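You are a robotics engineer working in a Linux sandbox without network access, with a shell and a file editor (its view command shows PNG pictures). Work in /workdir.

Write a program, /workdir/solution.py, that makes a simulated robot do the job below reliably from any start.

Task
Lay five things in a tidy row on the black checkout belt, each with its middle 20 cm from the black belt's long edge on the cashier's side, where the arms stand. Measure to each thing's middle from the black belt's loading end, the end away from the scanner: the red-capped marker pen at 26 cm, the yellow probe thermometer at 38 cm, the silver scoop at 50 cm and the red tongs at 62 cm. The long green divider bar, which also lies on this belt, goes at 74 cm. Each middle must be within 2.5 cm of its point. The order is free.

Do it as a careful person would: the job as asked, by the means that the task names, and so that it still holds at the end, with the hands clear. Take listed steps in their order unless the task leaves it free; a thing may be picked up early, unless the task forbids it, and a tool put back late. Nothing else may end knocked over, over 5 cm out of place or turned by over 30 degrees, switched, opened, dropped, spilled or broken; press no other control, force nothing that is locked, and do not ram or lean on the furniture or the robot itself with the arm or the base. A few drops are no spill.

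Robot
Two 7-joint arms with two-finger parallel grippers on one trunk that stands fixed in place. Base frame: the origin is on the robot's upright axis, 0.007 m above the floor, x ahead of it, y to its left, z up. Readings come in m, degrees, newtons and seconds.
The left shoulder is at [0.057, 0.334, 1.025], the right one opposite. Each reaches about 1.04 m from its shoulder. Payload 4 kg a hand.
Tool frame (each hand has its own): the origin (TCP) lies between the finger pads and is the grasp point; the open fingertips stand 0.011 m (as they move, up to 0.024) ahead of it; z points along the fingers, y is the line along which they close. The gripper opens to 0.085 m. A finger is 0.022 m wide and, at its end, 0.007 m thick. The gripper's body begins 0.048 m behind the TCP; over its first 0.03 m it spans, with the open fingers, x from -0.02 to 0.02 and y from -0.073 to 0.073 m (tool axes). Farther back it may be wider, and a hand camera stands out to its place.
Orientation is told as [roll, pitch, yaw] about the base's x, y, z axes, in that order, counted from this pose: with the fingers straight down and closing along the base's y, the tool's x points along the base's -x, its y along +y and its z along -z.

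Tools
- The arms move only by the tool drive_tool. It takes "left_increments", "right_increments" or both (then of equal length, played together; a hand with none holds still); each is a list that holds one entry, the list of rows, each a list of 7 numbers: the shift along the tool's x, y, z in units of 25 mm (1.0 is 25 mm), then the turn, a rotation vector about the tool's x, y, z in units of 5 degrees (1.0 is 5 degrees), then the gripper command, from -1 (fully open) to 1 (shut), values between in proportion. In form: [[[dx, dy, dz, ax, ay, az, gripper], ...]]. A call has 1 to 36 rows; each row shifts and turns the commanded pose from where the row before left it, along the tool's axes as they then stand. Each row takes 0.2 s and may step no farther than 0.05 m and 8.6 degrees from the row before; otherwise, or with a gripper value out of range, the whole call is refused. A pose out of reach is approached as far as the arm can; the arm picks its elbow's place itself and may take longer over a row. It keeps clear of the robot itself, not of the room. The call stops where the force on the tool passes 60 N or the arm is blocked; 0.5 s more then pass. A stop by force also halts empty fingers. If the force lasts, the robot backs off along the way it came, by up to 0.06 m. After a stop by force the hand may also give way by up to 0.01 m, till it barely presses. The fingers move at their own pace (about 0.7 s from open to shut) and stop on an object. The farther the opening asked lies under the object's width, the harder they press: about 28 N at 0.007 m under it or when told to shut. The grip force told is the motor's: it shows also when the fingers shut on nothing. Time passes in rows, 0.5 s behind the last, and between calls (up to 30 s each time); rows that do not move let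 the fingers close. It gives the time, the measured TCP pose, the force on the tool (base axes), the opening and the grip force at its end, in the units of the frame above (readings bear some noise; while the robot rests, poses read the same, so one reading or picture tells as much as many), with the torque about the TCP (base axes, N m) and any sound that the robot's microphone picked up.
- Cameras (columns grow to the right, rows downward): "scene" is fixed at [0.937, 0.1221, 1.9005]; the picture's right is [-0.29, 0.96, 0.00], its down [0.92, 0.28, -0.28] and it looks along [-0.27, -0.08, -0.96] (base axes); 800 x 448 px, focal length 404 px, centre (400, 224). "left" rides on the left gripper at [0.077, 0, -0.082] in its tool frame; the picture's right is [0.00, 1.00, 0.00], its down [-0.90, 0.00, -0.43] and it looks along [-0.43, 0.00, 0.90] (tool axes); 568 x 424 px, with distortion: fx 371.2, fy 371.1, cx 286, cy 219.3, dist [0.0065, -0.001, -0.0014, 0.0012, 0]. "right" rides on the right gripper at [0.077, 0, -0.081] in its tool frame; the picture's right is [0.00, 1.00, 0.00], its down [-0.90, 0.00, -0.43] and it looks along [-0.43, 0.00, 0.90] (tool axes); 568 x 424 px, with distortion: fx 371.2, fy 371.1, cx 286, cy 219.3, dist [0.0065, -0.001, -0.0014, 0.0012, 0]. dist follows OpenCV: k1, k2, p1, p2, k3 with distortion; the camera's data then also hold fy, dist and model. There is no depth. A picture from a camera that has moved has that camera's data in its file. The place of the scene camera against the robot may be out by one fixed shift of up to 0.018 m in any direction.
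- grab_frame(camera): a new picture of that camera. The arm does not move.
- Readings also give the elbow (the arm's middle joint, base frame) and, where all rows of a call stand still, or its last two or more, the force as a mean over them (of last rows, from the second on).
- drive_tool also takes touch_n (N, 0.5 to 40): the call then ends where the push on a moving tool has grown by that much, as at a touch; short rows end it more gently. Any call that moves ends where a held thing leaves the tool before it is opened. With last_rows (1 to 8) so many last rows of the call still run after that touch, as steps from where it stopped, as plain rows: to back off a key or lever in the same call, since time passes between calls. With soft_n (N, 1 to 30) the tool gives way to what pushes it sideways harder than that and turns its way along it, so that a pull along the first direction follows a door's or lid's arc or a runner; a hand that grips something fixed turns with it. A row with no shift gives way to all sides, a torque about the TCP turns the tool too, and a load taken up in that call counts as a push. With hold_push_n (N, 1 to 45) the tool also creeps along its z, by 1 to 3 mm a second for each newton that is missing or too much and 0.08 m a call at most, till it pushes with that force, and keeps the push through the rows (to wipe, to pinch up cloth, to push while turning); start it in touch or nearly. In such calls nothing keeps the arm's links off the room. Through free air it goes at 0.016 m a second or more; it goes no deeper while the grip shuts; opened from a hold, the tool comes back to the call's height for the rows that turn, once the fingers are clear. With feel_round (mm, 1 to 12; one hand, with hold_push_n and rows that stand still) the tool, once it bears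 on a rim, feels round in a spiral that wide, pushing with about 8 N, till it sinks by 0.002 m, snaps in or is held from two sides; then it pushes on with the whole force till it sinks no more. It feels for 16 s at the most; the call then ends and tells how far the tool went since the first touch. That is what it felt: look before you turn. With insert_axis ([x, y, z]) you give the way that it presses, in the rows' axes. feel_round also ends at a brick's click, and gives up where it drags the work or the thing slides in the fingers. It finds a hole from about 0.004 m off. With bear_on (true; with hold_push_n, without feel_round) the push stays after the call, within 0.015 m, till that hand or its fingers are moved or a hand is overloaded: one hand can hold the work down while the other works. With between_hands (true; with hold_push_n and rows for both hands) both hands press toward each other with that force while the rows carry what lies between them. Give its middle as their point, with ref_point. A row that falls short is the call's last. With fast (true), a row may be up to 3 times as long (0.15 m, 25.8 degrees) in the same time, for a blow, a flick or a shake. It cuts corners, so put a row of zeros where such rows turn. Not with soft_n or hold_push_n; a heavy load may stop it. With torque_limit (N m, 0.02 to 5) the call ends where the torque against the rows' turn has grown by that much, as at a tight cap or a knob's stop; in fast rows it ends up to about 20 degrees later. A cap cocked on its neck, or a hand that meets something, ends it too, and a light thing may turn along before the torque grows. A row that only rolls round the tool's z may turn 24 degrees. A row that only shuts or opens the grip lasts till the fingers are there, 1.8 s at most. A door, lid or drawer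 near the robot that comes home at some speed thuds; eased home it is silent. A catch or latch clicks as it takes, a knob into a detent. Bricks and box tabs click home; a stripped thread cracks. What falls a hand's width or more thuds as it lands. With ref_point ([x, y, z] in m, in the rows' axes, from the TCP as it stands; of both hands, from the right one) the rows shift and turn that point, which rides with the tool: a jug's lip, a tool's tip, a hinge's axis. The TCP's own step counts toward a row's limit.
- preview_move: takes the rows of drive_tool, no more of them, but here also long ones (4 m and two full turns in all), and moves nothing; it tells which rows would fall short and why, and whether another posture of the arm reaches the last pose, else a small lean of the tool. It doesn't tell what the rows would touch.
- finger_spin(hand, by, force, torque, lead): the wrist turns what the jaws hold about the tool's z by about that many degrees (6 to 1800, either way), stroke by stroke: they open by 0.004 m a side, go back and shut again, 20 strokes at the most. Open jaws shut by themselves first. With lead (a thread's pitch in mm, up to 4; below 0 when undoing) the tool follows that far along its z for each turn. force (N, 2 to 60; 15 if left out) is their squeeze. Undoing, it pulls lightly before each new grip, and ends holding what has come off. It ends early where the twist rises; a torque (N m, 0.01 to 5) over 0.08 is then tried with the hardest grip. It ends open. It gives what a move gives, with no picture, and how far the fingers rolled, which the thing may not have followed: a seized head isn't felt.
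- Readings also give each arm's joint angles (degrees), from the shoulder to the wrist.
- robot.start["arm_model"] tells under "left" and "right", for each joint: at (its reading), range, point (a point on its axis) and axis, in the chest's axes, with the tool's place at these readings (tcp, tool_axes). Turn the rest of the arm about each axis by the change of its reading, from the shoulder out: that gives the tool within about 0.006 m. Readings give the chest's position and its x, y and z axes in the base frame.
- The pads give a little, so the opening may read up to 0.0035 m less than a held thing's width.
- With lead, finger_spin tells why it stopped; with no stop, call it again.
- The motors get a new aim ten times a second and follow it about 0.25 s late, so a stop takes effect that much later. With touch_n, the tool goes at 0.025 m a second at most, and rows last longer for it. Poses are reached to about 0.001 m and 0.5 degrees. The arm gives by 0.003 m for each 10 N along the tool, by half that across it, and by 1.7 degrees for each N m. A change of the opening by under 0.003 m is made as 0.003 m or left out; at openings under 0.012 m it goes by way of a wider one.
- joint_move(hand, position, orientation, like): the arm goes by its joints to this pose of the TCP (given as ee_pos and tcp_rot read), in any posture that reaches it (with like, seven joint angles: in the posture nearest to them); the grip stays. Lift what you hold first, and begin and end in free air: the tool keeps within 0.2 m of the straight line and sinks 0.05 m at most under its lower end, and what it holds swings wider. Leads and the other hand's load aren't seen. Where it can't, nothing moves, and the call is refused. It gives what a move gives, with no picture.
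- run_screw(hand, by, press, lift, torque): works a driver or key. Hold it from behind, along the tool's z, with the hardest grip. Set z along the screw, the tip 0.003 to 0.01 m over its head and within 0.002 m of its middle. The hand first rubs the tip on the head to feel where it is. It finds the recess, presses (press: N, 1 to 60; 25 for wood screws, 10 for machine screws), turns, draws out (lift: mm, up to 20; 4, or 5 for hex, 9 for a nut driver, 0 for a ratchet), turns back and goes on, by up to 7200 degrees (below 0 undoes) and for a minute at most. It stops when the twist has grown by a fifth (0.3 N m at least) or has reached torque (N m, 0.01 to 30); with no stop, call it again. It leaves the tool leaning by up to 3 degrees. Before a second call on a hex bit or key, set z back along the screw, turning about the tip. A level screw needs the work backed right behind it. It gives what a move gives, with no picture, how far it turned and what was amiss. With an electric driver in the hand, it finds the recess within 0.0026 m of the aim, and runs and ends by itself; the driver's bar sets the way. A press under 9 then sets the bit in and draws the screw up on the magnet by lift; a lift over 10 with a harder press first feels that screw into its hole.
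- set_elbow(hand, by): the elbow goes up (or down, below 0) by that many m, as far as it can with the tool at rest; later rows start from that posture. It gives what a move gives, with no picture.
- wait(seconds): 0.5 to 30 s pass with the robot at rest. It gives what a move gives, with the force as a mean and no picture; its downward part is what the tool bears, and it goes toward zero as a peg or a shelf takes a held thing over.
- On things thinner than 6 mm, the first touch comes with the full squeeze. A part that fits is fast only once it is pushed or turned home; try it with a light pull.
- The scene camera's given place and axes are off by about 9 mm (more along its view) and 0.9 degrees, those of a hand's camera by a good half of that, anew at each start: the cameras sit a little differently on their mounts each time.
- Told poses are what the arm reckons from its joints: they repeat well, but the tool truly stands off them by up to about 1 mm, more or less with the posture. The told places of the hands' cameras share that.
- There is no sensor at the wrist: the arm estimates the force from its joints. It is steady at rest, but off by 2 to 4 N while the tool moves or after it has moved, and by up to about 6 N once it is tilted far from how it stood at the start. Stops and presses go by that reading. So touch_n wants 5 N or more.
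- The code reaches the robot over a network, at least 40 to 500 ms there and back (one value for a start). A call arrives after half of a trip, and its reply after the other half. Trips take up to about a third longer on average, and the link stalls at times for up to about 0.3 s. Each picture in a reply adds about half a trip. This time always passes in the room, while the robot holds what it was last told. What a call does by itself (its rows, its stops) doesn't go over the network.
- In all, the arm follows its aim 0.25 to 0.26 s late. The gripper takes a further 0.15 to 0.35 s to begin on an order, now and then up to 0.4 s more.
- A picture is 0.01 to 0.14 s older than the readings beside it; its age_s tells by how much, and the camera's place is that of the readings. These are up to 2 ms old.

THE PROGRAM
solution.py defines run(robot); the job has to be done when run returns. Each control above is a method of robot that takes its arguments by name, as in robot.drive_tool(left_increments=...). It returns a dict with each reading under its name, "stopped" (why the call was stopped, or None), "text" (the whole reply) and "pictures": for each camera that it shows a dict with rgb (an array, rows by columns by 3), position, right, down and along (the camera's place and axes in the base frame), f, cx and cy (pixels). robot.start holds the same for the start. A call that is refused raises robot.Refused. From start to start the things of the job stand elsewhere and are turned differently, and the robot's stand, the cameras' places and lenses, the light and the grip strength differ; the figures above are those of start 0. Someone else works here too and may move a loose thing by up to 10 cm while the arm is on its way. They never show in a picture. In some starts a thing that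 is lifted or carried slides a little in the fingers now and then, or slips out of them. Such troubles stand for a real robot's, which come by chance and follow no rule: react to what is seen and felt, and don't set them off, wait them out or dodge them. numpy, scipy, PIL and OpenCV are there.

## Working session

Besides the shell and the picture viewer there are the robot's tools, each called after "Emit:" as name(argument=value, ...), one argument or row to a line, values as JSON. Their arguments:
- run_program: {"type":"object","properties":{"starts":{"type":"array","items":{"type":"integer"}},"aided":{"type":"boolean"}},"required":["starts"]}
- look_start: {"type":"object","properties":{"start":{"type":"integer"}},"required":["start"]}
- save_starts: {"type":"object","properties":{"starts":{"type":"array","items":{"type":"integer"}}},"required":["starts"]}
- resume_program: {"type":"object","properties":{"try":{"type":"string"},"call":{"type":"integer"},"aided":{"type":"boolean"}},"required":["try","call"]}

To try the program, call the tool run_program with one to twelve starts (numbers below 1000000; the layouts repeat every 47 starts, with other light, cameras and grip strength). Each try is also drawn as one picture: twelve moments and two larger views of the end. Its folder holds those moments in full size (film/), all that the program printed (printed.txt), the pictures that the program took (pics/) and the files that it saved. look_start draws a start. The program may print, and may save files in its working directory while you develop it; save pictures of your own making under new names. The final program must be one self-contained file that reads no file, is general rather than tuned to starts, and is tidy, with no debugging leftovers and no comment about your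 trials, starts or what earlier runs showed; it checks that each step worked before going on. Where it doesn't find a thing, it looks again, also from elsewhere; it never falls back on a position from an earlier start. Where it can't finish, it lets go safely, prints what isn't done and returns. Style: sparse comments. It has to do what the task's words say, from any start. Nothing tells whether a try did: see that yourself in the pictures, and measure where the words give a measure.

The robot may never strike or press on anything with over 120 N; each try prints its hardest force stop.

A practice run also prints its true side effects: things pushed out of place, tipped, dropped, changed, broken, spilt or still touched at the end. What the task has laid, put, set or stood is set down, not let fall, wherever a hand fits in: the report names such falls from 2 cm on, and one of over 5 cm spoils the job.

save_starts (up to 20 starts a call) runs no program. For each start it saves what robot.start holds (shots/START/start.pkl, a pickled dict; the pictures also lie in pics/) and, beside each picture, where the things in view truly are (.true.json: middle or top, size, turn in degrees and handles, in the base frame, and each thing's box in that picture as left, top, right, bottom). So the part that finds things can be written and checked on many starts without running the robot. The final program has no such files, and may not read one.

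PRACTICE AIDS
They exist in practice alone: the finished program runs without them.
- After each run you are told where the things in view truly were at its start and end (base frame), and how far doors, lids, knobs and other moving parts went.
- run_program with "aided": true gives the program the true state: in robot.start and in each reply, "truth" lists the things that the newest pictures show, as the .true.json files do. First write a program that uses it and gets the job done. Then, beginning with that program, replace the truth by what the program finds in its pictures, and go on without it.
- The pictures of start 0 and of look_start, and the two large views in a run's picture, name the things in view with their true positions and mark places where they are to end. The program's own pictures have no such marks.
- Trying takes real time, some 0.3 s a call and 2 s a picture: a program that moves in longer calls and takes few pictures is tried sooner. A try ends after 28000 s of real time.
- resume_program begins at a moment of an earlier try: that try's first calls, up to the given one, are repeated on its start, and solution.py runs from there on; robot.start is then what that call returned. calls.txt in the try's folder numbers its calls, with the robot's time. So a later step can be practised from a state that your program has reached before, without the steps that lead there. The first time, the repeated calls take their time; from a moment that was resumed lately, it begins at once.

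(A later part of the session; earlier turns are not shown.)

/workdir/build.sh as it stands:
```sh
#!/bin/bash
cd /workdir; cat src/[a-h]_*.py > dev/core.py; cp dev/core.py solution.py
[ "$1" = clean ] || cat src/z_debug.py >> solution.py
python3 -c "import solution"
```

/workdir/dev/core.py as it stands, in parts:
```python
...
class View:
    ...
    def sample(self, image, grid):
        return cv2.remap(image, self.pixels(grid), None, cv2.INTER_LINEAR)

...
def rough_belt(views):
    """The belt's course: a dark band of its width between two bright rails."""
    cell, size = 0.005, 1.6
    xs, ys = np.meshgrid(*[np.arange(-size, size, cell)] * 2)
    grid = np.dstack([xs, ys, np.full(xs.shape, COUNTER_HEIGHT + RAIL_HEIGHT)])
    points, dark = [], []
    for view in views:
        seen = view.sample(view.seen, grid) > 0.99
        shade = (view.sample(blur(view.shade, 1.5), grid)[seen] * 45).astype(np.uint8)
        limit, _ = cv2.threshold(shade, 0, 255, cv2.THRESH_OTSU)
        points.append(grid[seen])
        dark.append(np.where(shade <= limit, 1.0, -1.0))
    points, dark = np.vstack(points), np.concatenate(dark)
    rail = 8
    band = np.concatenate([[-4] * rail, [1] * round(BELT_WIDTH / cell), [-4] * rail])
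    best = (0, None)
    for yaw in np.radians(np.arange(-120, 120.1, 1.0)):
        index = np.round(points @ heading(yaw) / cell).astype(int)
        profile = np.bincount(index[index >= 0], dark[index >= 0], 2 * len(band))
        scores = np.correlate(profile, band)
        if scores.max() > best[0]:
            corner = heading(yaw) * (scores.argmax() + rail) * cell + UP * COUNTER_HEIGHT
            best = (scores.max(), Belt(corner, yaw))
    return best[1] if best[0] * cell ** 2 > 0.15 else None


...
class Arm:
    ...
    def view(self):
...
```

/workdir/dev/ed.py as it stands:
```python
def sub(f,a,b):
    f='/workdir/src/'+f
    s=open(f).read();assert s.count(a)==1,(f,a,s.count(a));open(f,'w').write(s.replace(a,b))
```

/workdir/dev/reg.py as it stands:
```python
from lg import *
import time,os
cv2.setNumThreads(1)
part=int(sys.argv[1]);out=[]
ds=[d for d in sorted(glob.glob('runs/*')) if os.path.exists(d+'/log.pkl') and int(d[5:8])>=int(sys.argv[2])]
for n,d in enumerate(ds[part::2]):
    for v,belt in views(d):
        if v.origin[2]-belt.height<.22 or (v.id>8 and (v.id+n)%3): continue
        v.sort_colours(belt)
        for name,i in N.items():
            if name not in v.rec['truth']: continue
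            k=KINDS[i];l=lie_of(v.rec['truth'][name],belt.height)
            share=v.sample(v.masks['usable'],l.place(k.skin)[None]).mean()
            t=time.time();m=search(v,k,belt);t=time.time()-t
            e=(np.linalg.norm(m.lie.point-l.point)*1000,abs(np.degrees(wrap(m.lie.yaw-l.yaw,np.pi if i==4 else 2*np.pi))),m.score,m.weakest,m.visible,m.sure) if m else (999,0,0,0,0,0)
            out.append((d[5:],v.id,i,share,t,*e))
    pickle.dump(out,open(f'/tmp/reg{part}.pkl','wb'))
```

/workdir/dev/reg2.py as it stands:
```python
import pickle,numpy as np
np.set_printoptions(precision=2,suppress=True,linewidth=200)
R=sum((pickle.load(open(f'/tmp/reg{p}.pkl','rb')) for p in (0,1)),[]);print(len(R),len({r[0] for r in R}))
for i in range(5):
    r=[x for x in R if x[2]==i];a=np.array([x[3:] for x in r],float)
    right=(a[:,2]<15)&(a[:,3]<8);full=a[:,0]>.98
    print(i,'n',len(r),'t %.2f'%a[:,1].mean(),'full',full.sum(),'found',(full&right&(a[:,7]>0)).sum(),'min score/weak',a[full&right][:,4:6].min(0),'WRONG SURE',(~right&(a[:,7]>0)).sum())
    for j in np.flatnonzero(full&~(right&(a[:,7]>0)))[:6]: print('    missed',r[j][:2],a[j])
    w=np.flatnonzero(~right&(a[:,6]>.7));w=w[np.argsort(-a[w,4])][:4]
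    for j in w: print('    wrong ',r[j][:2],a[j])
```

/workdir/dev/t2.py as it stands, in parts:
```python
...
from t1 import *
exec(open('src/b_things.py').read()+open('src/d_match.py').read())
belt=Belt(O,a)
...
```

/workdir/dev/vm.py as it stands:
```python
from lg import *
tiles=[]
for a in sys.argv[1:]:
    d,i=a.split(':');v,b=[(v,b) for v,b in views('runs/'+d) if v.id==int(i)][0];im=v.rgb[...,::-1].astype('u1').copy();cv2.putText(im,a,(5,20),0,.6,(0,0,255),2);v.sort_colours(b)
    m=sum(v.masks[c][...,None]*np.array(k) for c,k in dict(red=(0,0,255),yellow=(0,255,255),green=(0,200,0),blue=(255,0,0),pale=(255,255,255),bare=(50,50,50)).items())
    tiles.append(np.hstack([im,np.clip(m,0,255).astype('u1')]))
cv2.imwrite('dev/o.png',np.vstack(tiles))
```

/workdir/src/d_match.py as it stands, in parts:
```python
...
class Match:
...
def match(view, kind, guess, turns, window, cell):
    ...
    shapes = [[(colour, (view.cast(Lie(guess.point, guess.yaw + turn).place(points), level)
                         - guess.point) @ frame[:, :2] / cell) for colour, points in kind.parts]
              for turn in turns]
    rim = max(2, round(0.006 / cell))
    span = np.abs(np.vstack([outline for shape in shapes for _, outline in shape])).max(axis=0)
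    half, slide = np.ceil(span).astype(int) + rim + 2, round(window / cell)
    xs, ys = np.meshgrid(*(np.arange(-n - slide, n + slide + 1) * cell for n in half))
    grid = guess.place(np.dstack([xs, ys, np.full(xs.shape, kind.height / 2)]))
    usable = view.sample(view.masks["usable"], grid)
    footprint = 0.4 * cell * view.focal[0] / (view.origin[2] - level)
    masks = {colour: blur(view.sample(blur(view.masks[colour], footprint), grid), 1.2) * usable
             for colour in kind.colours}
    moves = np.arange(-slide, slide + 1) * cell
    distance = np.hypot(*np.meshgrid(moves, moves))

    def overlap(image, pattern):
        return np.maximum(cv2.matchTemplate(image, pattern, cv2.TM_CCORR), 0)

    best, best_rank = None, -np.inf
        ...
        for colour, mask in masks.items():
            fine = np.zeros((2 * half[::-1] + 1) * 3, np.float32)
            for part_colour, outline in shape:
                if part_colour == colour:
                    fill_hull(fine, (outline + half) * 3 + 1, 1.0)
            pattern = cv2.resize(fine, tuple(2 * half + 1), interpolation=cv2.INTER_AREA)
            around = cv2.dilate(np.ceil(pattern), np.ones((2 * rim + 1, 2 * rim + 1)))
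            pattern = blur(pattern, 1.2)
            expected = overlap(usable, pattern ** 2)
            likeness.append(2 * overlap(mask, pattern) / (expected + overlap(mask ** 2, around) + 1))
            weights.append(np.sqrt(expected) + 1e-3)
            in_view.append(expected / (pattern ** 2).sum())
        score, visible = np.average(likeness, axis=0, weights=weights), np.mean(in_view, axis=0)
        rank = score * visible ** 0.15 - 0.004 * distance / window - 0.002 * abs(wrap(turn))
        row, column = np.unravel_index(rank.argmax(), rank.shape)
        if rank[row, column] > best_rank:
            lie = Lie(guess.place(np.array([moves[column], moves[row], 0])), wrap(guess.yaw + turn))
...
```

View /workdir/dev/o.png

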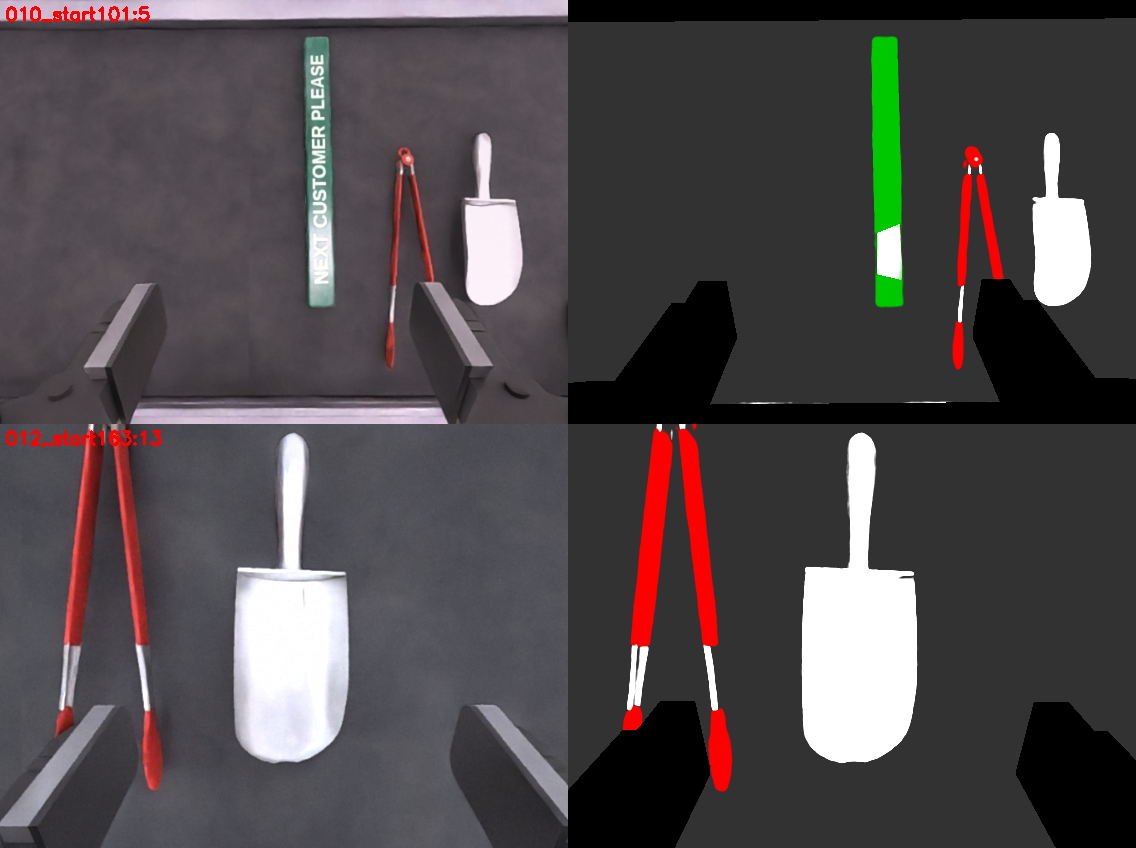

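```bash
cd /workdir && cat > /tmp/e8.py <<'E'
import sys; sys.path.insert(0,'/workdir/dev')
from ed import sub
sub('d_match.py','''    usable = view.sample(view.masks["usable"], grid)
''','''    seen = view.sample(view.seen, grid)
''')
sub('d_match.py','grid), 1.2) * usable','grid), 1.2) * seen')
sub('d_match.py','overlap(usable, pattern','overlap(seen, pattern')
E
python3 /tmp/e8.py && ./build.sh; python3 dev/vm.py 010_start113:4 013_start183:6
export OMP_NUM_THREADS=1; (timeout 560 python3 dev/reg.py 0 8 & timeout 560 python3 dev/reg.py 1 8; wait); python3 dev/reg2.py
```

```text
3105 53
0 n 621 t 0.12 full 233 found 233 min score/weak [0.92 0.88] WRONG SURE 0
    wrong  ('012_start163', 13) [  0.     0.13 697.41   4.35   0.72   0.61   0.76   0.  ]
    wrong  ('013_start179', 6) [  0.     0.18 387.4    3.74   0.69   0.53   0.81   0.  ]
    wrong  ('010_start106', 9) [  0.     0.13 469.85  93.91   0.66   0.47   0.98   0.  ]
    wrong  ('012_start145', 0) [  0.     0.17 283.98 177.58   0.66   0.47   0.79   0.  ]
1 n 621 t 0.12 full 183 found 183 min score/weak [0.95 0.92] WRONG SURE 0
    wrong  ('011_start34', 19) [  0.35   0.18  99.25 179.83   0.75   0.     0.72   0.  ]
2 n 621 t 0.11 full 174 found 174 min score/weak [0.87 0.87] WRONG SURE 0
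3 n 621 t 0.20 full 126 found 126 min score/weak [0.87 0.73] WRONG SURE 0
    wrong  ('010_start101', 7) [  0.     0.28 391.07 176.89   0.5    0.47   0.79   0.  ]
    wrong  ('010_start107', 5) [  0.     0.27 381.32 174.39   0.46   0.42   0.82   0.  ]
    wrong  ('011_start108', 4) [  0.     0.26 357.6  175.55   0.45   0.41   0.83   0.  ]
    wrong  ('010_start108', 4) [  0.     0.26 356.3  174.53   0.44   0.4    0.84   0.  ]
4 n 621 t 0.06 full 80 found 80 min score/weak [0.91 0.91] WRONG SURE 0
```

View /workdir/dev/o.png

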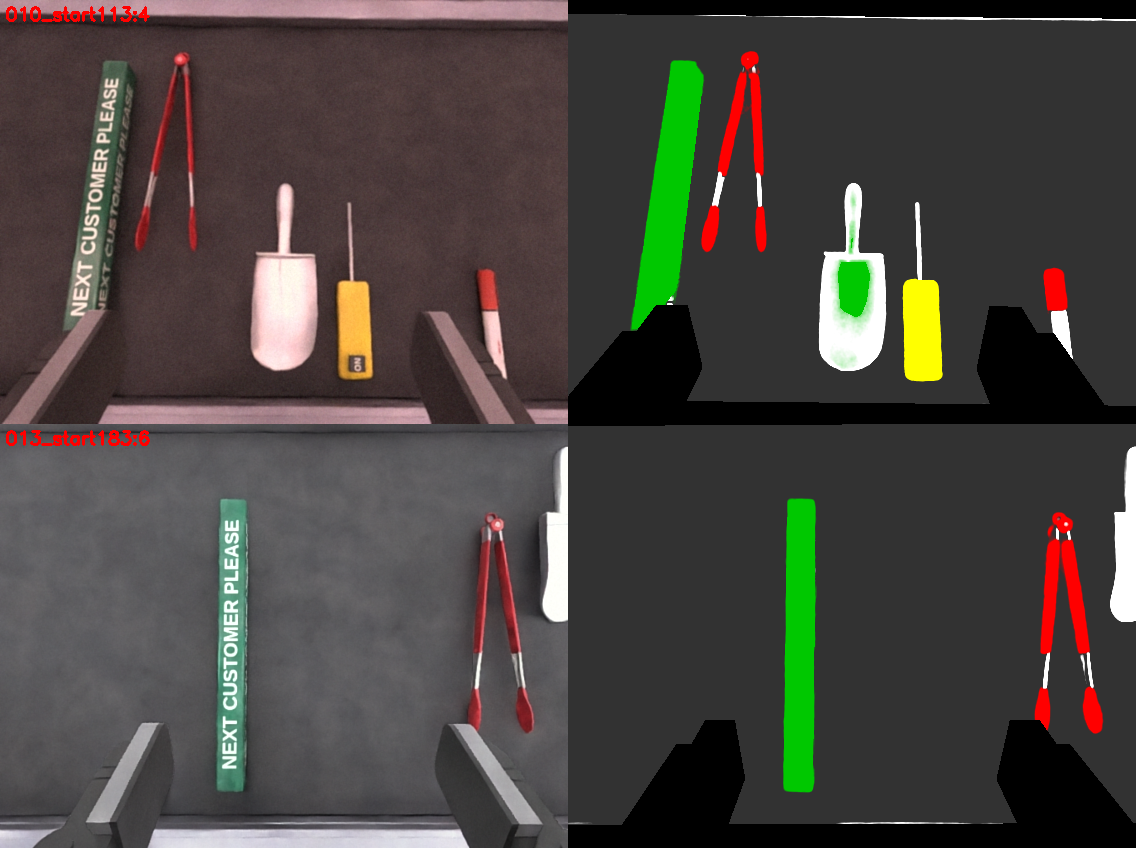

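```bash
cd /workdir && cat build.sh && cat src/c_view.py && ls runs | tail -20
```

```text
#!/bin/bash
cd /workdir; cat src/[a-h]_*.py > dev/core.py; cp dev/core.py solution.py
[ "$1" = clean ] || cat src/z_debug.py >> solution.py
python3 -c "import solution"
# ---------------------------------------------------------------- pictures

def ramp(value, low, high):
    return np.clip((value - low) / (high - low), 0, 1).astype(np.float32)


def blur(image, sigma):
    return cv2.GaussianBlur(image, (0, 0), sigma)


def fill_hull(image, pixels, value):
    hull = cv2.convexHull(np.round(np.clip(pixels, -4000, 4000) * 16).astype(np.int32))
    cv2.fillConvexPoly(image, hull, value, cv2.LINE_8, 4)


def without_print(mask):
    """Closes the lettering, displays and glare within coloured patches."""
    solid = np.zeros_like(mask)
    outlines, _ = cv2.findContours((mask > 0.5).astype(np.uint8), cv2.RETR_EXTERNAL,
                                   cv2.CHAIN_APPROX_SIMPLE)
    for outline in outlines:
        fill_hull(solid, outline[:, 0], 1.0)
    return np.maximum(mask, cv2.erode(solid, np.ones((3, 3))))


class View:
    """A picture with its camera; `seen` is 0 where the own fingers hide the room."""

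    def __init__(self, picture):
        self.rgb = picture["rgb"].astype(np.float32)
        self.origin = np.array(picture["position"], float)
        self.axes = np.column_stack([picture["right"], picture["down"], picture["along"]])
        self.focal = np.array([picture["f"], picture.get("fy", picture["f"])])
        self.centre = np.array([picture["cx"], picture["cy"]])
        self.dist = picture.get("dist", np.zeros(5))
        self.shade = np.log(self.rgb.mean(axis=2) + 10)
        self.seen = np.ones_like(self.shade)
        self.masks = {}

    def lens(self, local):
        depth = np.maximum(local[..., 2], 1e-3)
        x, y = np.clip(local[..., 0] / depth, -3, 3), np.clip(local[..., 1] / depth, -3, 3)
        k1, k2, p1, p2, k3 = self.dist
        r = x * x + y * y
        gain = 1 + r * (k1 + r * (k2 + r * k3))
        bent = [x * gain + 2 * p1 * x * y + p2 * (r + 2 * x * x),
                y * gain + p1 * (r + 2 * y * y) + 2 * p2 * x * y]
        return self.centre + self.focal * np.stack(bent, axis=-1)

    def pixels(self, points):
        return self.lens((points - self.origin) @ self.axes).astype(np.float32)

    def sample(self, image, grid):
        return cv2.remap(image, self.pixels(grid), None, cv2.INTER_LINEAR)

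    def cast(self, points, height):
        """Where the rays through these points meet a level plane."""
        rays = points - self.origin
        return self.origin + rays * ((height - self.origin[2]) / np.minimum(rays[..., 2:], -1e-6))

    def hide(self, blocks):
        for block in blocks:
            fill_hull(self.seen, self.pixels(block), 0.0)
        self.seen = cv2.erode(self.seen, np.ones((7, 7)))

    def sort_colours(self, belt):
        """Soft masks of the things' colours, with the belt as the neutral grey."""
        rows, columns = np.indices(self.shade.shape)
        flat = (np.dstack([columns, rows]) - self.centre) / self.focal
        rays = np.dstack([flat, np.ones(rows.shape)]) @ self.axes.T
        inside = belt.margin(self.cast(self.origin + rays, belt.height + RAIL_HEIGHT))
        usable = self.seen * (inside > 0.002)
        if usable.sum() < 1000:
            raise Trouble("the belt is not in the picture")
        grey = np.median(self.rgb[usable > 0], axis=0)
        r, g, b = np.moveaxis(blur(self.rgb, 0.7) / grey, 2, 0)
        top = np.maximum(np.maximum(r, g), b) + 0.2
        red = ramp((r - np.maximum(g, b)) / top, 0.12, 0.30) * ramp((r - 2 * g + b) / top, -0.1, 0.1)
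        yellow = ramp((np.minimum(r, g) - b) / top, 0.13, 0.26) * (1 - red)
        green = ramp((g - r) / top, 0.12, 0.26) * ramp((g - b) / top, -0.02, 0.05)
        blue = ramp((b - r) / top, 0.2, 0.35) * ramp((b - g) / top, 0.05, 0.15)
        yellow, green, blue = (without_print(mask * usable) for mask in (yellow, green, blue))
        coloured = np.maximum.reduce([red, yellow, green, blue])
        pale = ramp(np.minimum(np.minimum(r, g), b), 1.3, 1.65) * (1 - coloured)
        self.masks = dict(red=red * usable, yellow=yellow * usable, green=green * usable,
                          blue=blue * usable, pale=pale * usable, usable=usable,
                          bare=usable * (1 - coloured - pale))


def pad_outline(opening):
    """Points on the outline of the pads' bright flanks, their inward normals, and
    whether the gripper itself (always darker) lies outside them."""
    inner, outer, tip = opening / 2 + 0.00165, opening / 2 + 0.00675, tip_ahead(opening)
    lengthwise = np.linspace(tip - PAD_LENGTH + 0.003, tip - 0.002, 12)
    crosswise = np.linspace(inner + 0.001, outer - 0.001, 8)
    sides = [([inner], lengthwise, [0, 1, 0], 1), ([outer], lengthwise, [0, -1, 0], 0),
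             (crosswise, [tip], [0, 0, -2], 0), (crosswise[::2], [tip - PAD_LENGTH], [0, 0, 1], 0)]
    half = np.array([[*point, *normal, dark] for ys, zs, normal, dark in sides
                     for point in lattice([PAD_HALF], ys, zs)])
    both = np.vstack([half, half * [1, -1, 1, 1, -1, 1, 1]])
    return both[:, :3], both[:, 3:6], both[:, 6] > 0


def fit_mount(shots, place, axes):
    """The hand camera's true place and axes in the tool frame, from (view, opening) pairs."""
    outlines = [pad_outline(opening) for _, opening in shots]
    shades = [blur(view.shade, 1.2) for view, _ in shots]

    def rolled(degrees):
        return axes @ about_up(np.radians(degrees))

    def contrast(shifts_mm, roll, gap):
        total = 0
        for (view, _), shade, (points, normals, dark) in zip(shots, shades, outlines):
            local = points - place - np.atleast_2d(shifts_mm)[:, None] / 1000
            pixels = view.lens(np.stack([local + gap * normals, local - gap * normals]) @ rolled(roll))
            inside, outside = map_coordinates(shade, [pixels[..., 1], pixels[..., 0]], order=1,
                                              mode="nearest")
            step = np.where(dark, inside - outside, np.abs(inside - outside))
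            total = total + np.tanh(step / 0.4).mean(axis=1)
        return total / len(shots)

    shifts = lattice(range(-15, 16), range(-13, 14), range(-20, 21, 2))
    rough = shifts[contrast(shifts, 0, 0.001).argmax()]
    best = minimize(lambda x: 0.004 * x[3] ** 2 - contrast(x[:3], x[3], 0.0004)[0], [*rough, 0],
                    method="Nelder-Mead",
                    options=dict(initial_simplex=[*rough, 0] + 0.8 * np.eye(5, 4), xatol=0.02))
    return place + best.x[:3] / 1000, rolled(best.x[3]), -best.fun


012_start162
012_start163
012_start164
012_start165
012_start166
012_start169
012_start170
012_start171
013_start145
013_start172
013_start173
013_start174
013_start175
013_start177
013_start178
013_start179
013_start181
013_start183
013_start186
013_start187
```

```bash
cd /workdir && cat src/a_head.py src/b_things.py src/d_match.py
```

```text
"""Lays five things in a row on the checkout belt.

The scene camera gives the belt's rough course. The hand cameras, calibrated on their own
finger pads, find its edge, its loading end and the things; a touch gives its height.
"""
import contextlib
import functools
import itertools
from dataclasses import dataclass, replace

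import cv2
import numpy as np
from scipy.ndimage import map_coordinates, uniform_filter1d
from scipy.optimize import minimize
from scipy.spatial import ConvexHull, KDTree
from scipy.spatial.transform import Rotation

UP = np.array([0.0, 0.0, 1.0])
FINGERS_DOWN = np.diag([-1.0, 1.0, -1.0])
FULL_OPEN = 0.085
PAD_HALF = 0.011
PAD_LENGTH = 0.0375

BELT_WIDTH = 0.51
BELT_LENGTH = 1.64
RAIL_HEIGHT = 0.021
GUARD_HEIGHT = 0.038
BYSTANDER_HEIGHT = 0.09
COUNTER_HEIGHT = 0.885  # only to aim the first looks
ROW_FROM_EDGE = 0.20


class Trouble(Exception):
    """A step did not work."""


# ---------------------------------------------------------------- geometry

def heading(yaw):
    return np.array([np.cos(yaw), np.sin(yaw), 0.0])


def yaw_of(direction):
    return np.arctan2(direction[1], direction[0])


def wrap(angle, period=2 * np.pi):
    return (angle + period / 2) % period - period / 2


def about_up(yaw):
    return np.column_stack([heading(yaw), heading(yaw + np.pi / 2), UP])


def attitude(yaw, tilt):
    """Tool axes with the fingers leaning out along yaw and the camera on top."""
    z = heading(yaw) * np.sin(tilt) - UP * np.cos(tilt)
    x = heading(yaw) * np.cos(tilt) + UP * np.sin(tilt)
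    return np.column_stack([x, np.cross(z, x), z])


def tip_ahead(opening):
    """How far the fingertips, which swing on links, stand ahead of the TCP."""
    return np.sqrt(0.0575 ** 2 - (opening / 2 - 0.0057) ** 2) - 0.033


def lattice(xs, ys, zs):
    return np.array(list(itertools.product(xs, ys, zs)), float)


def ring(x, radius, z, span=180):
    turn = np.radians(np.linspace(-span, span, 13))
    return np.column_stack([np.full(13, x), radius * np.sin(turn), z - radius * np.cos(turn)])


def rod(z, *stations):
    return np.vstack([ring(x, radius, z) for x, radius in stations])


def finger_blocks(opening):
    """Convex blocks, in the tool frame, that enclose the pads and their links."""
    inner, tip = opening / 2, tip_ahead(opening)
    pad = lattice([-PAD_HALF, PAD_HALF], [inner, inner + 0.007], [tip, tip - PAD_LENGTH])
    back = np.vstack([lattice([-0.007, 0.007], [inner + 0.004, inner + 0.014], [tip - 0.006]),
                      lattice([-0.007, 0.007], [inner + 0.004, inner + 0.015], [tip - 0.040])])
    link = np.vstack([lattice([-0.012, 0.012], [inner + 0.002, inner + 0.016], [tip - 0.040]),
                      lattice([-0.018, 0.018], [inner + 0.002, inner + 0.030], [tip - 0.047]),
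                      lattice([-0.020, 0.020], [0.008, 0.064 + 0.2 * inner], [-0.060])])
    return [block * [1, side, 1] for side in (1, -1) for block in (pad, back, link)]


# ---------------------------------------------------------------- the things

@dataclass(frozen=True)
class Hold:
    """A place to grip, `at` this far from the middle along the thing."""
    at: float
    width: float
    squeezed: float
    tip_height: float
    cost: float


class Kind:
    """A thing's convex, coloured parts: x along it from its middle, z up from the belt."""

    def __init__(self, name, station, parts, holds, middle=0.0):
        self.name, self.station, self.parts, self.holds = name, station, parts, holds
        self.middle = np.array([0.0, middle, 0.0])
        self.colours = sorted({colour for colour, _ in parts})
        corners = np.vstack([points for _, points in parts])
        self.length, self.height = np.ptp(corners[:, 0]), corners[:, 2].max()
        self.skin = np.vstack([self.top_of(points) for _, points in parts])

    @staticmethod
    def top_of(points):
        low, high = points.min(axis=0), points.max(axis=0)
        grid = lattice(*(np.linspace(low[i], high[i], int((high[i] - low[i]) / gap) + 2)
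                         for i, gap in enumerate((0.006, 0.004))), [high[2]])
        sides = ConvexHull(points[:, :2]).equations
        return grid[(grid[:, :2] @ sides[:, :2].T + sides[:, 2]).max(axis=1) < 0.001]


def tongs_piece(side, *stations):
    return np.vstack([lattice([x], side * (0.0197 - 0.1125 * x) + np.array([-half, half]),
                              [0.015 - rise, 0.015 + rise]) for x, half, rise in stations])


KINDS = [
    Kind("marker pen", 0.26,
         [("red", rod(0.009, (0.021, 0.009), (0.0675, 0.0085))),
          ("pale", rod(0.009, (-0.059, 0.008), (0.019, 0.008))),
          ("red", rod(0.009, (-0.0675, 0.008), (-0.059, 0.008)))],
         [Hold(at, 0.017, 0.017, 0.002, 25 * abs(at)) for at in (0.0, -0.02, -0.04, -0.055, -0.068)]
         + [Hold(at, 0.021, 0.019, 0.002, 40 * at) for at in (0.038, 0.055, 0.068)]),
    Kind("probe thermometer", 0.38,
         [("yellow", lattice([-0.106, 0.007], [-0.0185, 0.0185], [0.002, 0.020])),
          ("pale", rod(0.010, (0.010, 0.002), (0.105, 0.002)))],
         [Hold(at, 0.038, 0.038, 0.003, 25 * abs(at + 0.04)) for at in (-0.04, -0.025, -0.01, -0.055)]),
    Kind("scoop", 0.50,
         [("pale", np.vstack([ring(x, radius, 0.0375, span) for x, radius, span in (
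             (0.021, 0.0345, 94), (-0.045, 0.0372, 88), (-0.085, 0.0375, 66), (-0.102, 0.0375, 38),
             (-0.1095, 0.0375, 14))])),
          ("pale", rod(0.025, (0.023, 0.007), (0.095, 0.0105), (0.105, 0.008), (0.1095, 0.003)))],
         [Hold(at, 0.075, 0.075, tip, 20 * abs(at + 0.01) + extra) for at in (-0.01, 0.005, -0.025, -0.04)
          for tip, extra in ((0.014, 0.0), (0.023, 0.5))] + [Hold(0.05, 0.02, 0.019, 0.010, 4.0)]),
    Kind("tongs", 0.62,
         [("red", rod(0.015, (0.113, 0.006), (0.121, 0.009), (0.1345, 0.005)))]
         + [(colour, tongs_piece(side, *stations)) for side in (1, -1) for colour, stations in (
             ("red", [(0.100, 0.003, 0.008), (-0.032, 0.003, 0.008)]),
             ("pale", [(-0.034, 0.0022, 0.006), (-0.076, 0.0022, 0.006)]),
             ("red", [(-0.078, 0.0025, 0.007), (-0.108, 0.003, 0.015), (-0.1345, 0.002, 0.005)]))],
         [Hold(at, 0.048 - 0.225 * at, 0.013, 0.003, 20 * abs(at - 0.01))
          for at in (0.01, 0.03, -0.01, 0.05, -0.03)], middle=-0.0075),
    Kind("divider bar", 0.74,
         [("green", lattice([-0.18, 0.18], [-0.0165, 0.0165], [0.002, 0.034]))],
         [Hold(at, 0.034, 0.034, tip, 40 * abs(at) + extra) for at in (0.0, -0.02, 0.02, -0.04, 0.04)
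          for tip, extra in ((0.009, 0.0), (0.015, 0.6))]),
]


@dataclass(frozen=True)
class Lie:
    """How a thing lies: the point of the belt under its middle, and its turn."""
    point: np.ndarray
    yaw: float

    def place(self, local):
        return self.point + local @ about_up(self.yaw).T


@dataclass(frozen=True)
class Belt:
    """`corner` lies on the near edge; `outward` is the yaw across, away from the robot."""
    corner: np.ndarray
    outward: float
    run: int = 1  # 1 where the belt runs to the robot's left, -1 to its right
    row: float = ROW_FROM_EDGE

    @property
    def height(self):
        return self.corner[2]

    @property
    def axes(self):
        return np.array([self.run * heading(self.outward + np.pi / 2), heading(self.outward), UP])

    def point(self, along, across, up=0.0):
        return self.corner + np.stack(np.broadcast_arrays(along, across, up), axis=-1) @ self.axes

    def measure(self, points):
        return (points - self.corner) @ self.axes.T

    def margin(self, points):
        along, across, _ = np.moveaxis(self.measure(points), -1, 0)
        return np.minimum.reduce([along, BELT_LENGTH - along, across, BELT_WIDTH - across])


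# ---------------------------------------------------------------- finding the things

@dataclass(frozen=True)
class Match:
    """`weakest` is the score of the colour that fits worst."""
    lie: Lie
    score: float
    weakest: float
    visible: float

    @property
    def sure(self):
        return self.score > 0.75 and self.weakest > 0.4 and self.visible > 0.85


def match(view, kind, guess, turns, window, cell):
    """Slides and turns the thing's silhouette, as this camera sees it, over the colour masks."""
    level = guess.point[2] + kind.height / 2
    frame = about_up(guess.yaw)
    shapes = [[(colour, (view.cast(Lie(guess.point, guess.yaw + turn).place(points), level)
                         - guess.point) @ frame[:, :2] / cell) for colour, points in kind.parts]
              for turn in turns]
    rim = max(2, round(0.006 / cell))
    span = np.abs(np.vstack([outline for shape in shapes for _, outline in shape])).max(axis=0)
    half, slide = np.ceil(span).astype(int) + rim + 2, round(window / cell)
    xs, ys = np.meshgrid(*(np.arange(-n - slide, n + slide + 1) * cell for n in half))
    grid = guess.place(np.dstack([xs, ys, np.full(xs.shape, kind.height / 2)]))
    seen = view.sample(view.seen, grid)
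    footprint = 0.4 * cell * view.focal[0] / (view.origin[2] - level)
    masks = {colour: blur(view.sample(blur(view.masks[colour], footprint), grid), 1.2) * seen
             for colour in kind.colours}
    moves = np.arange(-slide, slide + 1) * cell
    distance = np.hypot(*np.meshgrid(moves, moves))

    def overlap(image, pattern):
        return np.maximum(cv2.matchTemplate(image, pattern, cv2.TM_CCORR), 0)

    best, best_rank = None, -np.inf
    for turn, shape in zip(turns, shapes):
        likeness, weights, in_view = [], [], []
        for colour, mask in masks.items():
            fine = np.zeros((2 * half[::-1] + 1) * 3, np.float32)
            for part_colour, outline in shape:
                if part_colour == colour:
                    fill_hull(fine, (outline + half) * 3 + 1, 1.0)
            pattern = cv2.resize(fine, tuple(2 * half + 1), interpolation=cv2.INTER_AREA)
            around = cv2.dilate(np.ceil(pattern), np.ones((2 * rim + 1, 2 * rim + 1)))
            pattern = blur(pattern, 1.2)
            expected = overlap(seen, pattern ** 2)
            likeness.append(2 * overlap(mask, pattern) / (expected + overlap(mask ** 2, around) + 1))
            weights.append(np.sqrt(expected) + 1e-3)
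            in_view.append(expected / (pattern ** 2).sum())
        score, visible = np.average(likeness, axis=0, weights=weights), np.mean(in_view, axis=0)
        rank = score * visible ** 0.15 - 0.004 * distance / window - 0.002 * abs(wrap(turn))
        row, column = np.unravel_index(rank.argmax(), rank.shape)
        if rank[row, column] > best_rank:
            lie = Lie(guess.place(np.array([moves[column], moves[row], 0])), wrap(guess.yaw + turn))
            weakest = min(each[row, column] for each in likeness)
            best, best_rank = Match(lie, score[row, column], weakest, visible[row, column]), rank[row, column]
    return best


def refine(view, kind, guess):
    for _ in range(4):
        found = match(view, kind, guess, np.radians([-5, -2.5, 0, 2.5, 5]), 0.02, 0.002)
        settled = np.linalg.norm(found.lie.point - guess.point) < 0.015 and \
            abs(wrap(found.lie.yaw - guess.yaw)) < np.radians(4)
        guess = found.lie
        if settled:
            break
    return match(view, kind, guess, np.radians(np.arange(-2, 2.1, 0.5)), 0.004, 0.0008)


def search(view, kind, belt):
    """The best match anywhere in the picture, or None."""
    if any(view.masks[colour].sum() < 20 for colour in kind.colours if colour != "pale"):
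        return None
    middle = view.cast(view.origin + view.axes[:, 2], belt.height)
    window = min(0.9 * np.linalg.norm(middle - view.origin), 0.9)
    rough = match(view, kind, Lie(middle, belt.outward), np.radians(np.arange(0, 360, 6)), window, 0.005)
    return refine(view, kind, rough.lie) if rough.score > 0.35 else None
```

```bash
cd /workdir && cat src/e_belt.py src/f_arm.py
```

```text
# ---------------------------------------------------------------- finding the belt

def rough_belt(views):
    """The belt's course: a dark band of its width between two bright rails."""
    cell, size = 0.005, 1.6
    xs, ys = np.meshgrid(*[np.arange(-size, size, cell)] * 2)
    grid = np.dstack([xs, ys, np.full(xs.shape, COUNTER_HEIGHT + RAIL_HEIGHT)])
    points, dark = [], []
    for view in views:
        seen = view.sample(view.seen, grid) > 0.99
        shade = (view.sample(blur(view.shade, 1.5), grid)[seen] * 45).astype(np.uint8)
        limit, _ = cv2.threshold(shade, 0, 255, cv2.THRESH_OTSU)
        points.append(grid[seen])
        dark.append(np.where(shade <= limit, 1.0, -1.0))
    points, dark = np.vstack(points), np.concatenate(dark)
    rail = 8
    band = np.concatenate([[-4] * rail, [1] * round(BELT_WIDTH / cell), [-4] * rail])
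    best = (0, None)
    for yaw in np.radians(np.arange(-120, 120.1, 1.0)):
        index = np.round(points @ heading(yaw) / cell).astype(int)
        profile = np.bincount(index[index >= 0], dark[index >= 0], 2 * len(band))
        scores = np.correlate(profile, band)
        if scores.max() > best[0]:
            corner = heading(yaw) * (scores.argmax() + rail) * cell + UP * COUNTER_HEIGHT
            best = (scores.max(), Belt(corner, yaw))
    return best[1] if best[0] * cell ** 2 > 0.15 else None


def rail_points(view, grid, rail_mm):
    """Per row of a millimetre grid that runs off the belt, where its bright rail begins."""
    shade, seen = view.sample(blur(view.shade, 0.8), grid), view.sample(view.seen, grid)

    def mean(image, first, last):
        smooth = uniform_filter1d(image, last - first + 1, axis=1, mode="constant")
        return np.roll(smooth, -(first + last) // 2, axis=1)

    on_belt = mean(shade, -24, -4)
    lasting = np.minimum(mean(shade, 2, rail_mm), mean(shade, rail_mm - 10, rail_mm)) - on_belt
    fit = (lasting > 0.3) & (mean(seen, -24, rail_mm) > 0.99)
    fit[:, :24] = fit[:, -rail_mm:] = False
    if not fit.any():
        return np.zeros((0, 3))
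    step = fit * (mean(shade, 1, 3) - mean(shade, -3, -1) - (on_belt - np.percentile(on_belt[fit], 30)))
    rows = np.flatnonzero(step.max(axis=1) > 0.15)
    return grid[rows, step.argmax(axis=1)[rows]]


def fit_line(points, normal_yaw, play):
    """The line through most of the points: its normal's yaw and the points on it."""
    best = np.zeros(len(points), bool)
    for yaw in normal_yaw + np.radians(np.arange(-play, play + 0.01, 0.2)):
        offsets = points @ heading(yaw)
        near = np.abs(offsets[:, None] - offsets) < 0.005
        if len(points) and near.sum(axis=1).max() > best.sum():
            best = near[near.sum(axis=1).argmax()]
    if best.sum() < 20:
        return normal_yaw, points[:0]
    direction = np.linalg.svd(points[best] - points[best].mean(axis=0), full_matrices=False)[2][0]
    return normal_yaw + wrap(yaw_of(direction) + np.pi / 2 - normal_yaw, np.pi), points[best]


def near_edge_points(view, belt, reach):
    foot = belt.measure(view.origin)[0]
    across, along = np.meshgrid(np.arange(reach + 0.024, -reach - 0.034, -0.001),
                                np.arange(foot - 0.35, foot + 0.35, 0.004))
    points = rail_points(view, belt.point(along, across, RAIL_HEIGHT), 34)
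    return fit_line(points, belt.outward, 5)[1]


def with_near_edge(belt, points):
    if len(points) < 40:
        raise Trouble("the belt's long edge was not found")
    middle = points.mean(axis=0)
    direction = np.linalg.svd(points - middle, full_matrices=False)[2][0]
    outward = belt.outward + wrap(yaw_of(direction) + np.pi / 2 - belt.outward, np.pi)
    shift = (middle - belt.corner) @ heading(outward)
    return replace(belt, corner=belt.corner + shift * heading(outward), outward=outward)


def end_station(view, belt):
    """How far along the belt this picture shows it to begin, or None."""
    foot = belt.measure(view.origin)[0]
    along, across = np.meshgrid(np.arange(foot + 0.25, foot - 0.6, -0.001),
                                np.arange(0.02, BELT_WIDTH - 0.02, 0.004))
    points = rail_points(view, belt.point(along, across, RAIL_HEIGHT), 60)
    points = belt.measure(fit_line(points, belt.outward + np.pi / 2, 2)[1])
    if len(points) < 38:
        return None
    station = points[np.argsort(points[:, 1])[:60], 0].mean()
    strip = belt.point(station - 0.04, across[:, :1], RAIL_HEIGHT)
    return station if len(points) > 0.6 * view.sample(view.seen, strip).sum() else None


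def speckle(view, belt, along, across):
    """The share of a patch that shows the floor's dark chips; steel and belt have none."""
    grid = belt.point(*np.meshgrid(np.arange(*along, 0.001), np.arange(*across, 0.001)), RAIL_HEIGHT)
    shade = view.sample(blur(view.shade, 0.7), grid)
    seen = cv2.erode(view.sample(view.seen, grid), np.ones((9, 9))) > 0.99
    pits = np.minimum(*(cv2.morphologyEx(shade, cv2.MORPH_BLACKHAT, np.ones(size))
                        for size in ((1, 9), (9, 1))))
    return (pits[seen] > 0.1).sum() / max(seen.sum(), 500)


# ---------------------------------------------------------------- an arm

class Arm:
    POSTURE = [0.0, 15.0, 0.0, 75.0, 0.0, 65.0, 0.0]
    NEAREST, FARTHEST = 0.27, 0.728

    def __init__(self, robot, side):
        self.robot, self.side, self.reading = robot, side, robot.start
        model = robot.start["arm_model"][side]
        joints = np.array(model["point"])
        self.shoulder = robot.start["chest position"] + \
            np.array([*joints[0, :2], joints[1, 2]]) @ np.array(robot.start["chest axes"])
        self.hand_length = np.linalg.norm(model["tcp"] - joints[5])
        self.aim, self.aim_axes, self.asked = self.point, self.axes, FULL_OPEN
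        view = View(robot.start["pictures"][side])
        self.told_mount = ((view.origin - self.point) @ self.axes, self.axes.T @ view.axes)
        self.mount = self.told_mount
        self.shots = []
        self.parked = False

    def read(self, name):
        return self.reading[f"{self.side}_{name}"]

    @property
    def point(self):
        return np.array(self.read("ee_pos"), float)

    @property
    def axes(self):
        return Rotation.from_euler("xyz", self.read("tcp_rot"), degrees=True).as_matrix() @ FINGERS_DOWN

    @property
    def opening(self):
        return self.read("gripper_width")

    @property
    def holds(self):
        return self.opening > self.asked + 0.003

    def stretch(self, point, axes):
        return np.linalg.norm(point - self.hand_length * axes[:, 2] - self.shoulder)

    def strain(self, point, axes):
        """0 for a comfortable pose, infinite for one out of reach."""
        stretch = self.stretch(point, axes)
        if not self.NEAREST < stretch < self.FARTHEST:
            return np.inf
        return (max(0, stretch - 0.68) / 0.03) ** 2 + (max(0, 0.40 - stretch) / 0.07) ** 2

    def is_at(self, point, axes, within=0.006):
        turn = Rotation.from_matrix(self.axes.T @ axes).magnitude()
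        return np.linalg.norm(self.point - point) < within and turn < np.radians(2.5)

    def drive(self, rows, **options):
        rows = [[*map(float, row[:6]), float(np.clip(1 - 2 * row[6] / FULL_OPEN, -1, 1))] for row in rows]
        for first in range(0, len(rows), 36):
            part = {f"{self.side}_increments": [rows[first:first + 36]]}
            self.reading = self.robot.drive_tool(**part, **options)
            if self.reading["stopped"]:
                break
        return self.reading["stopped"]

    def move(self, point, axes=None, opening=None, step=0.04, **options):
        """Goes in a straight line; tells whether the tool got there unhindered."""
        axes = self.aim_axes if axes is None else axes
        self.asked = self.asked if opening is None else opening
        self.parked = False
        shift, turn = point - self.aim, Rotation.from_matrix(self.aim_axes.T @ axes).as_rotvec()
        count = int(max(np.linalg.norm(shift) / step, np.linalg.norm(turn) / np.radians(7))) + 1
        shares = np.ones(count) if options else np.array([0.5] + [1] * (count - 1) + [0.4, 0.1, 0])
        shares = shares / shares.sum()
        rows = [[*(shift * share) @ self.aim_axes @ Rotation.from_rotvec(turn * done).as_matrix() / 0.025,
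                 *np.degrees(turn * share) / 5, self.asked]
                for share, done in zip(shares, np.cumsum(shares) - shares)]
        arrived = not self.drive(rows, **options) and self.is_at(point, axes)
        if arrived:
            self.aim = point + 0.25 * (self.point - point)
            error = Rotation.from_matrix(axes.T @ self.axes).as_rotvec()
            self.aim_axes = axes @ Rotation.from_rotvec(0.25 * error).as_matrix()
        else:
            self.aim, self.aim_axes = self.point, self.axes
        return arrived

    def swing(self, point, axes):
        """Goes through free air by the joints, into an elbow-up posture."""
        angles = Rotation.from_matrix(axes @ FINGERS_DOWN).as_euler("xyz", degrees=True)
        try:
            self.reading = self.robot.joint_move(hand=self.side, position=point.tolist(),
                                                 orientation=angles.tolist(), like=self.POSTURE)
        except self.robot.Refused:
            return False
        self.aim, self.aim_axes, self.parked = self.point, self.axes, False
        return self.is_at(point, axes)

    def set_fingers(self, *openings):
        self.asked = openings[-1]
        if self.drive([[0] * 6 + [opening] for opening in (*openings, self.asked)]):
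            self.aim, self.aim_axes = self.point, self.axes

    def rise(self, height):
        """Straight up, drawing in only where the reach demands it."""
        if self.point[2] > height - 0.005:
            return
        point = np.array([*self.aim[:2], height])
        while self.stretch(point, self.aim_axes) > self.FARTHEST:
            point = point + 0.003 * heading(yaw_of(self.shoulder - point))
        self.move(point, step=0.025)

    def view(self):
        view = View(self.robot.grab_frame(camera=self.side)["pictures"][self.side])
        if len(self.shots) < 3 and self.opening > 0.08:
            self.shots.append((view, self.opening))
            place, axes, contrast = fit_mount(self.shots, *self.told_mount)
            if contrast > 0.25:
                self.mount = (place, axes)
        view.origin = view.origin + self.axes @ (self.mount[0] - self.told_mount[0])
        view.axes = view.axes @ self.told_mount[1].T @ self.mount[1]
        view.hide([self.point + block @ self.axes.T for block in finger_blocks(self.opening)])
        return view
```

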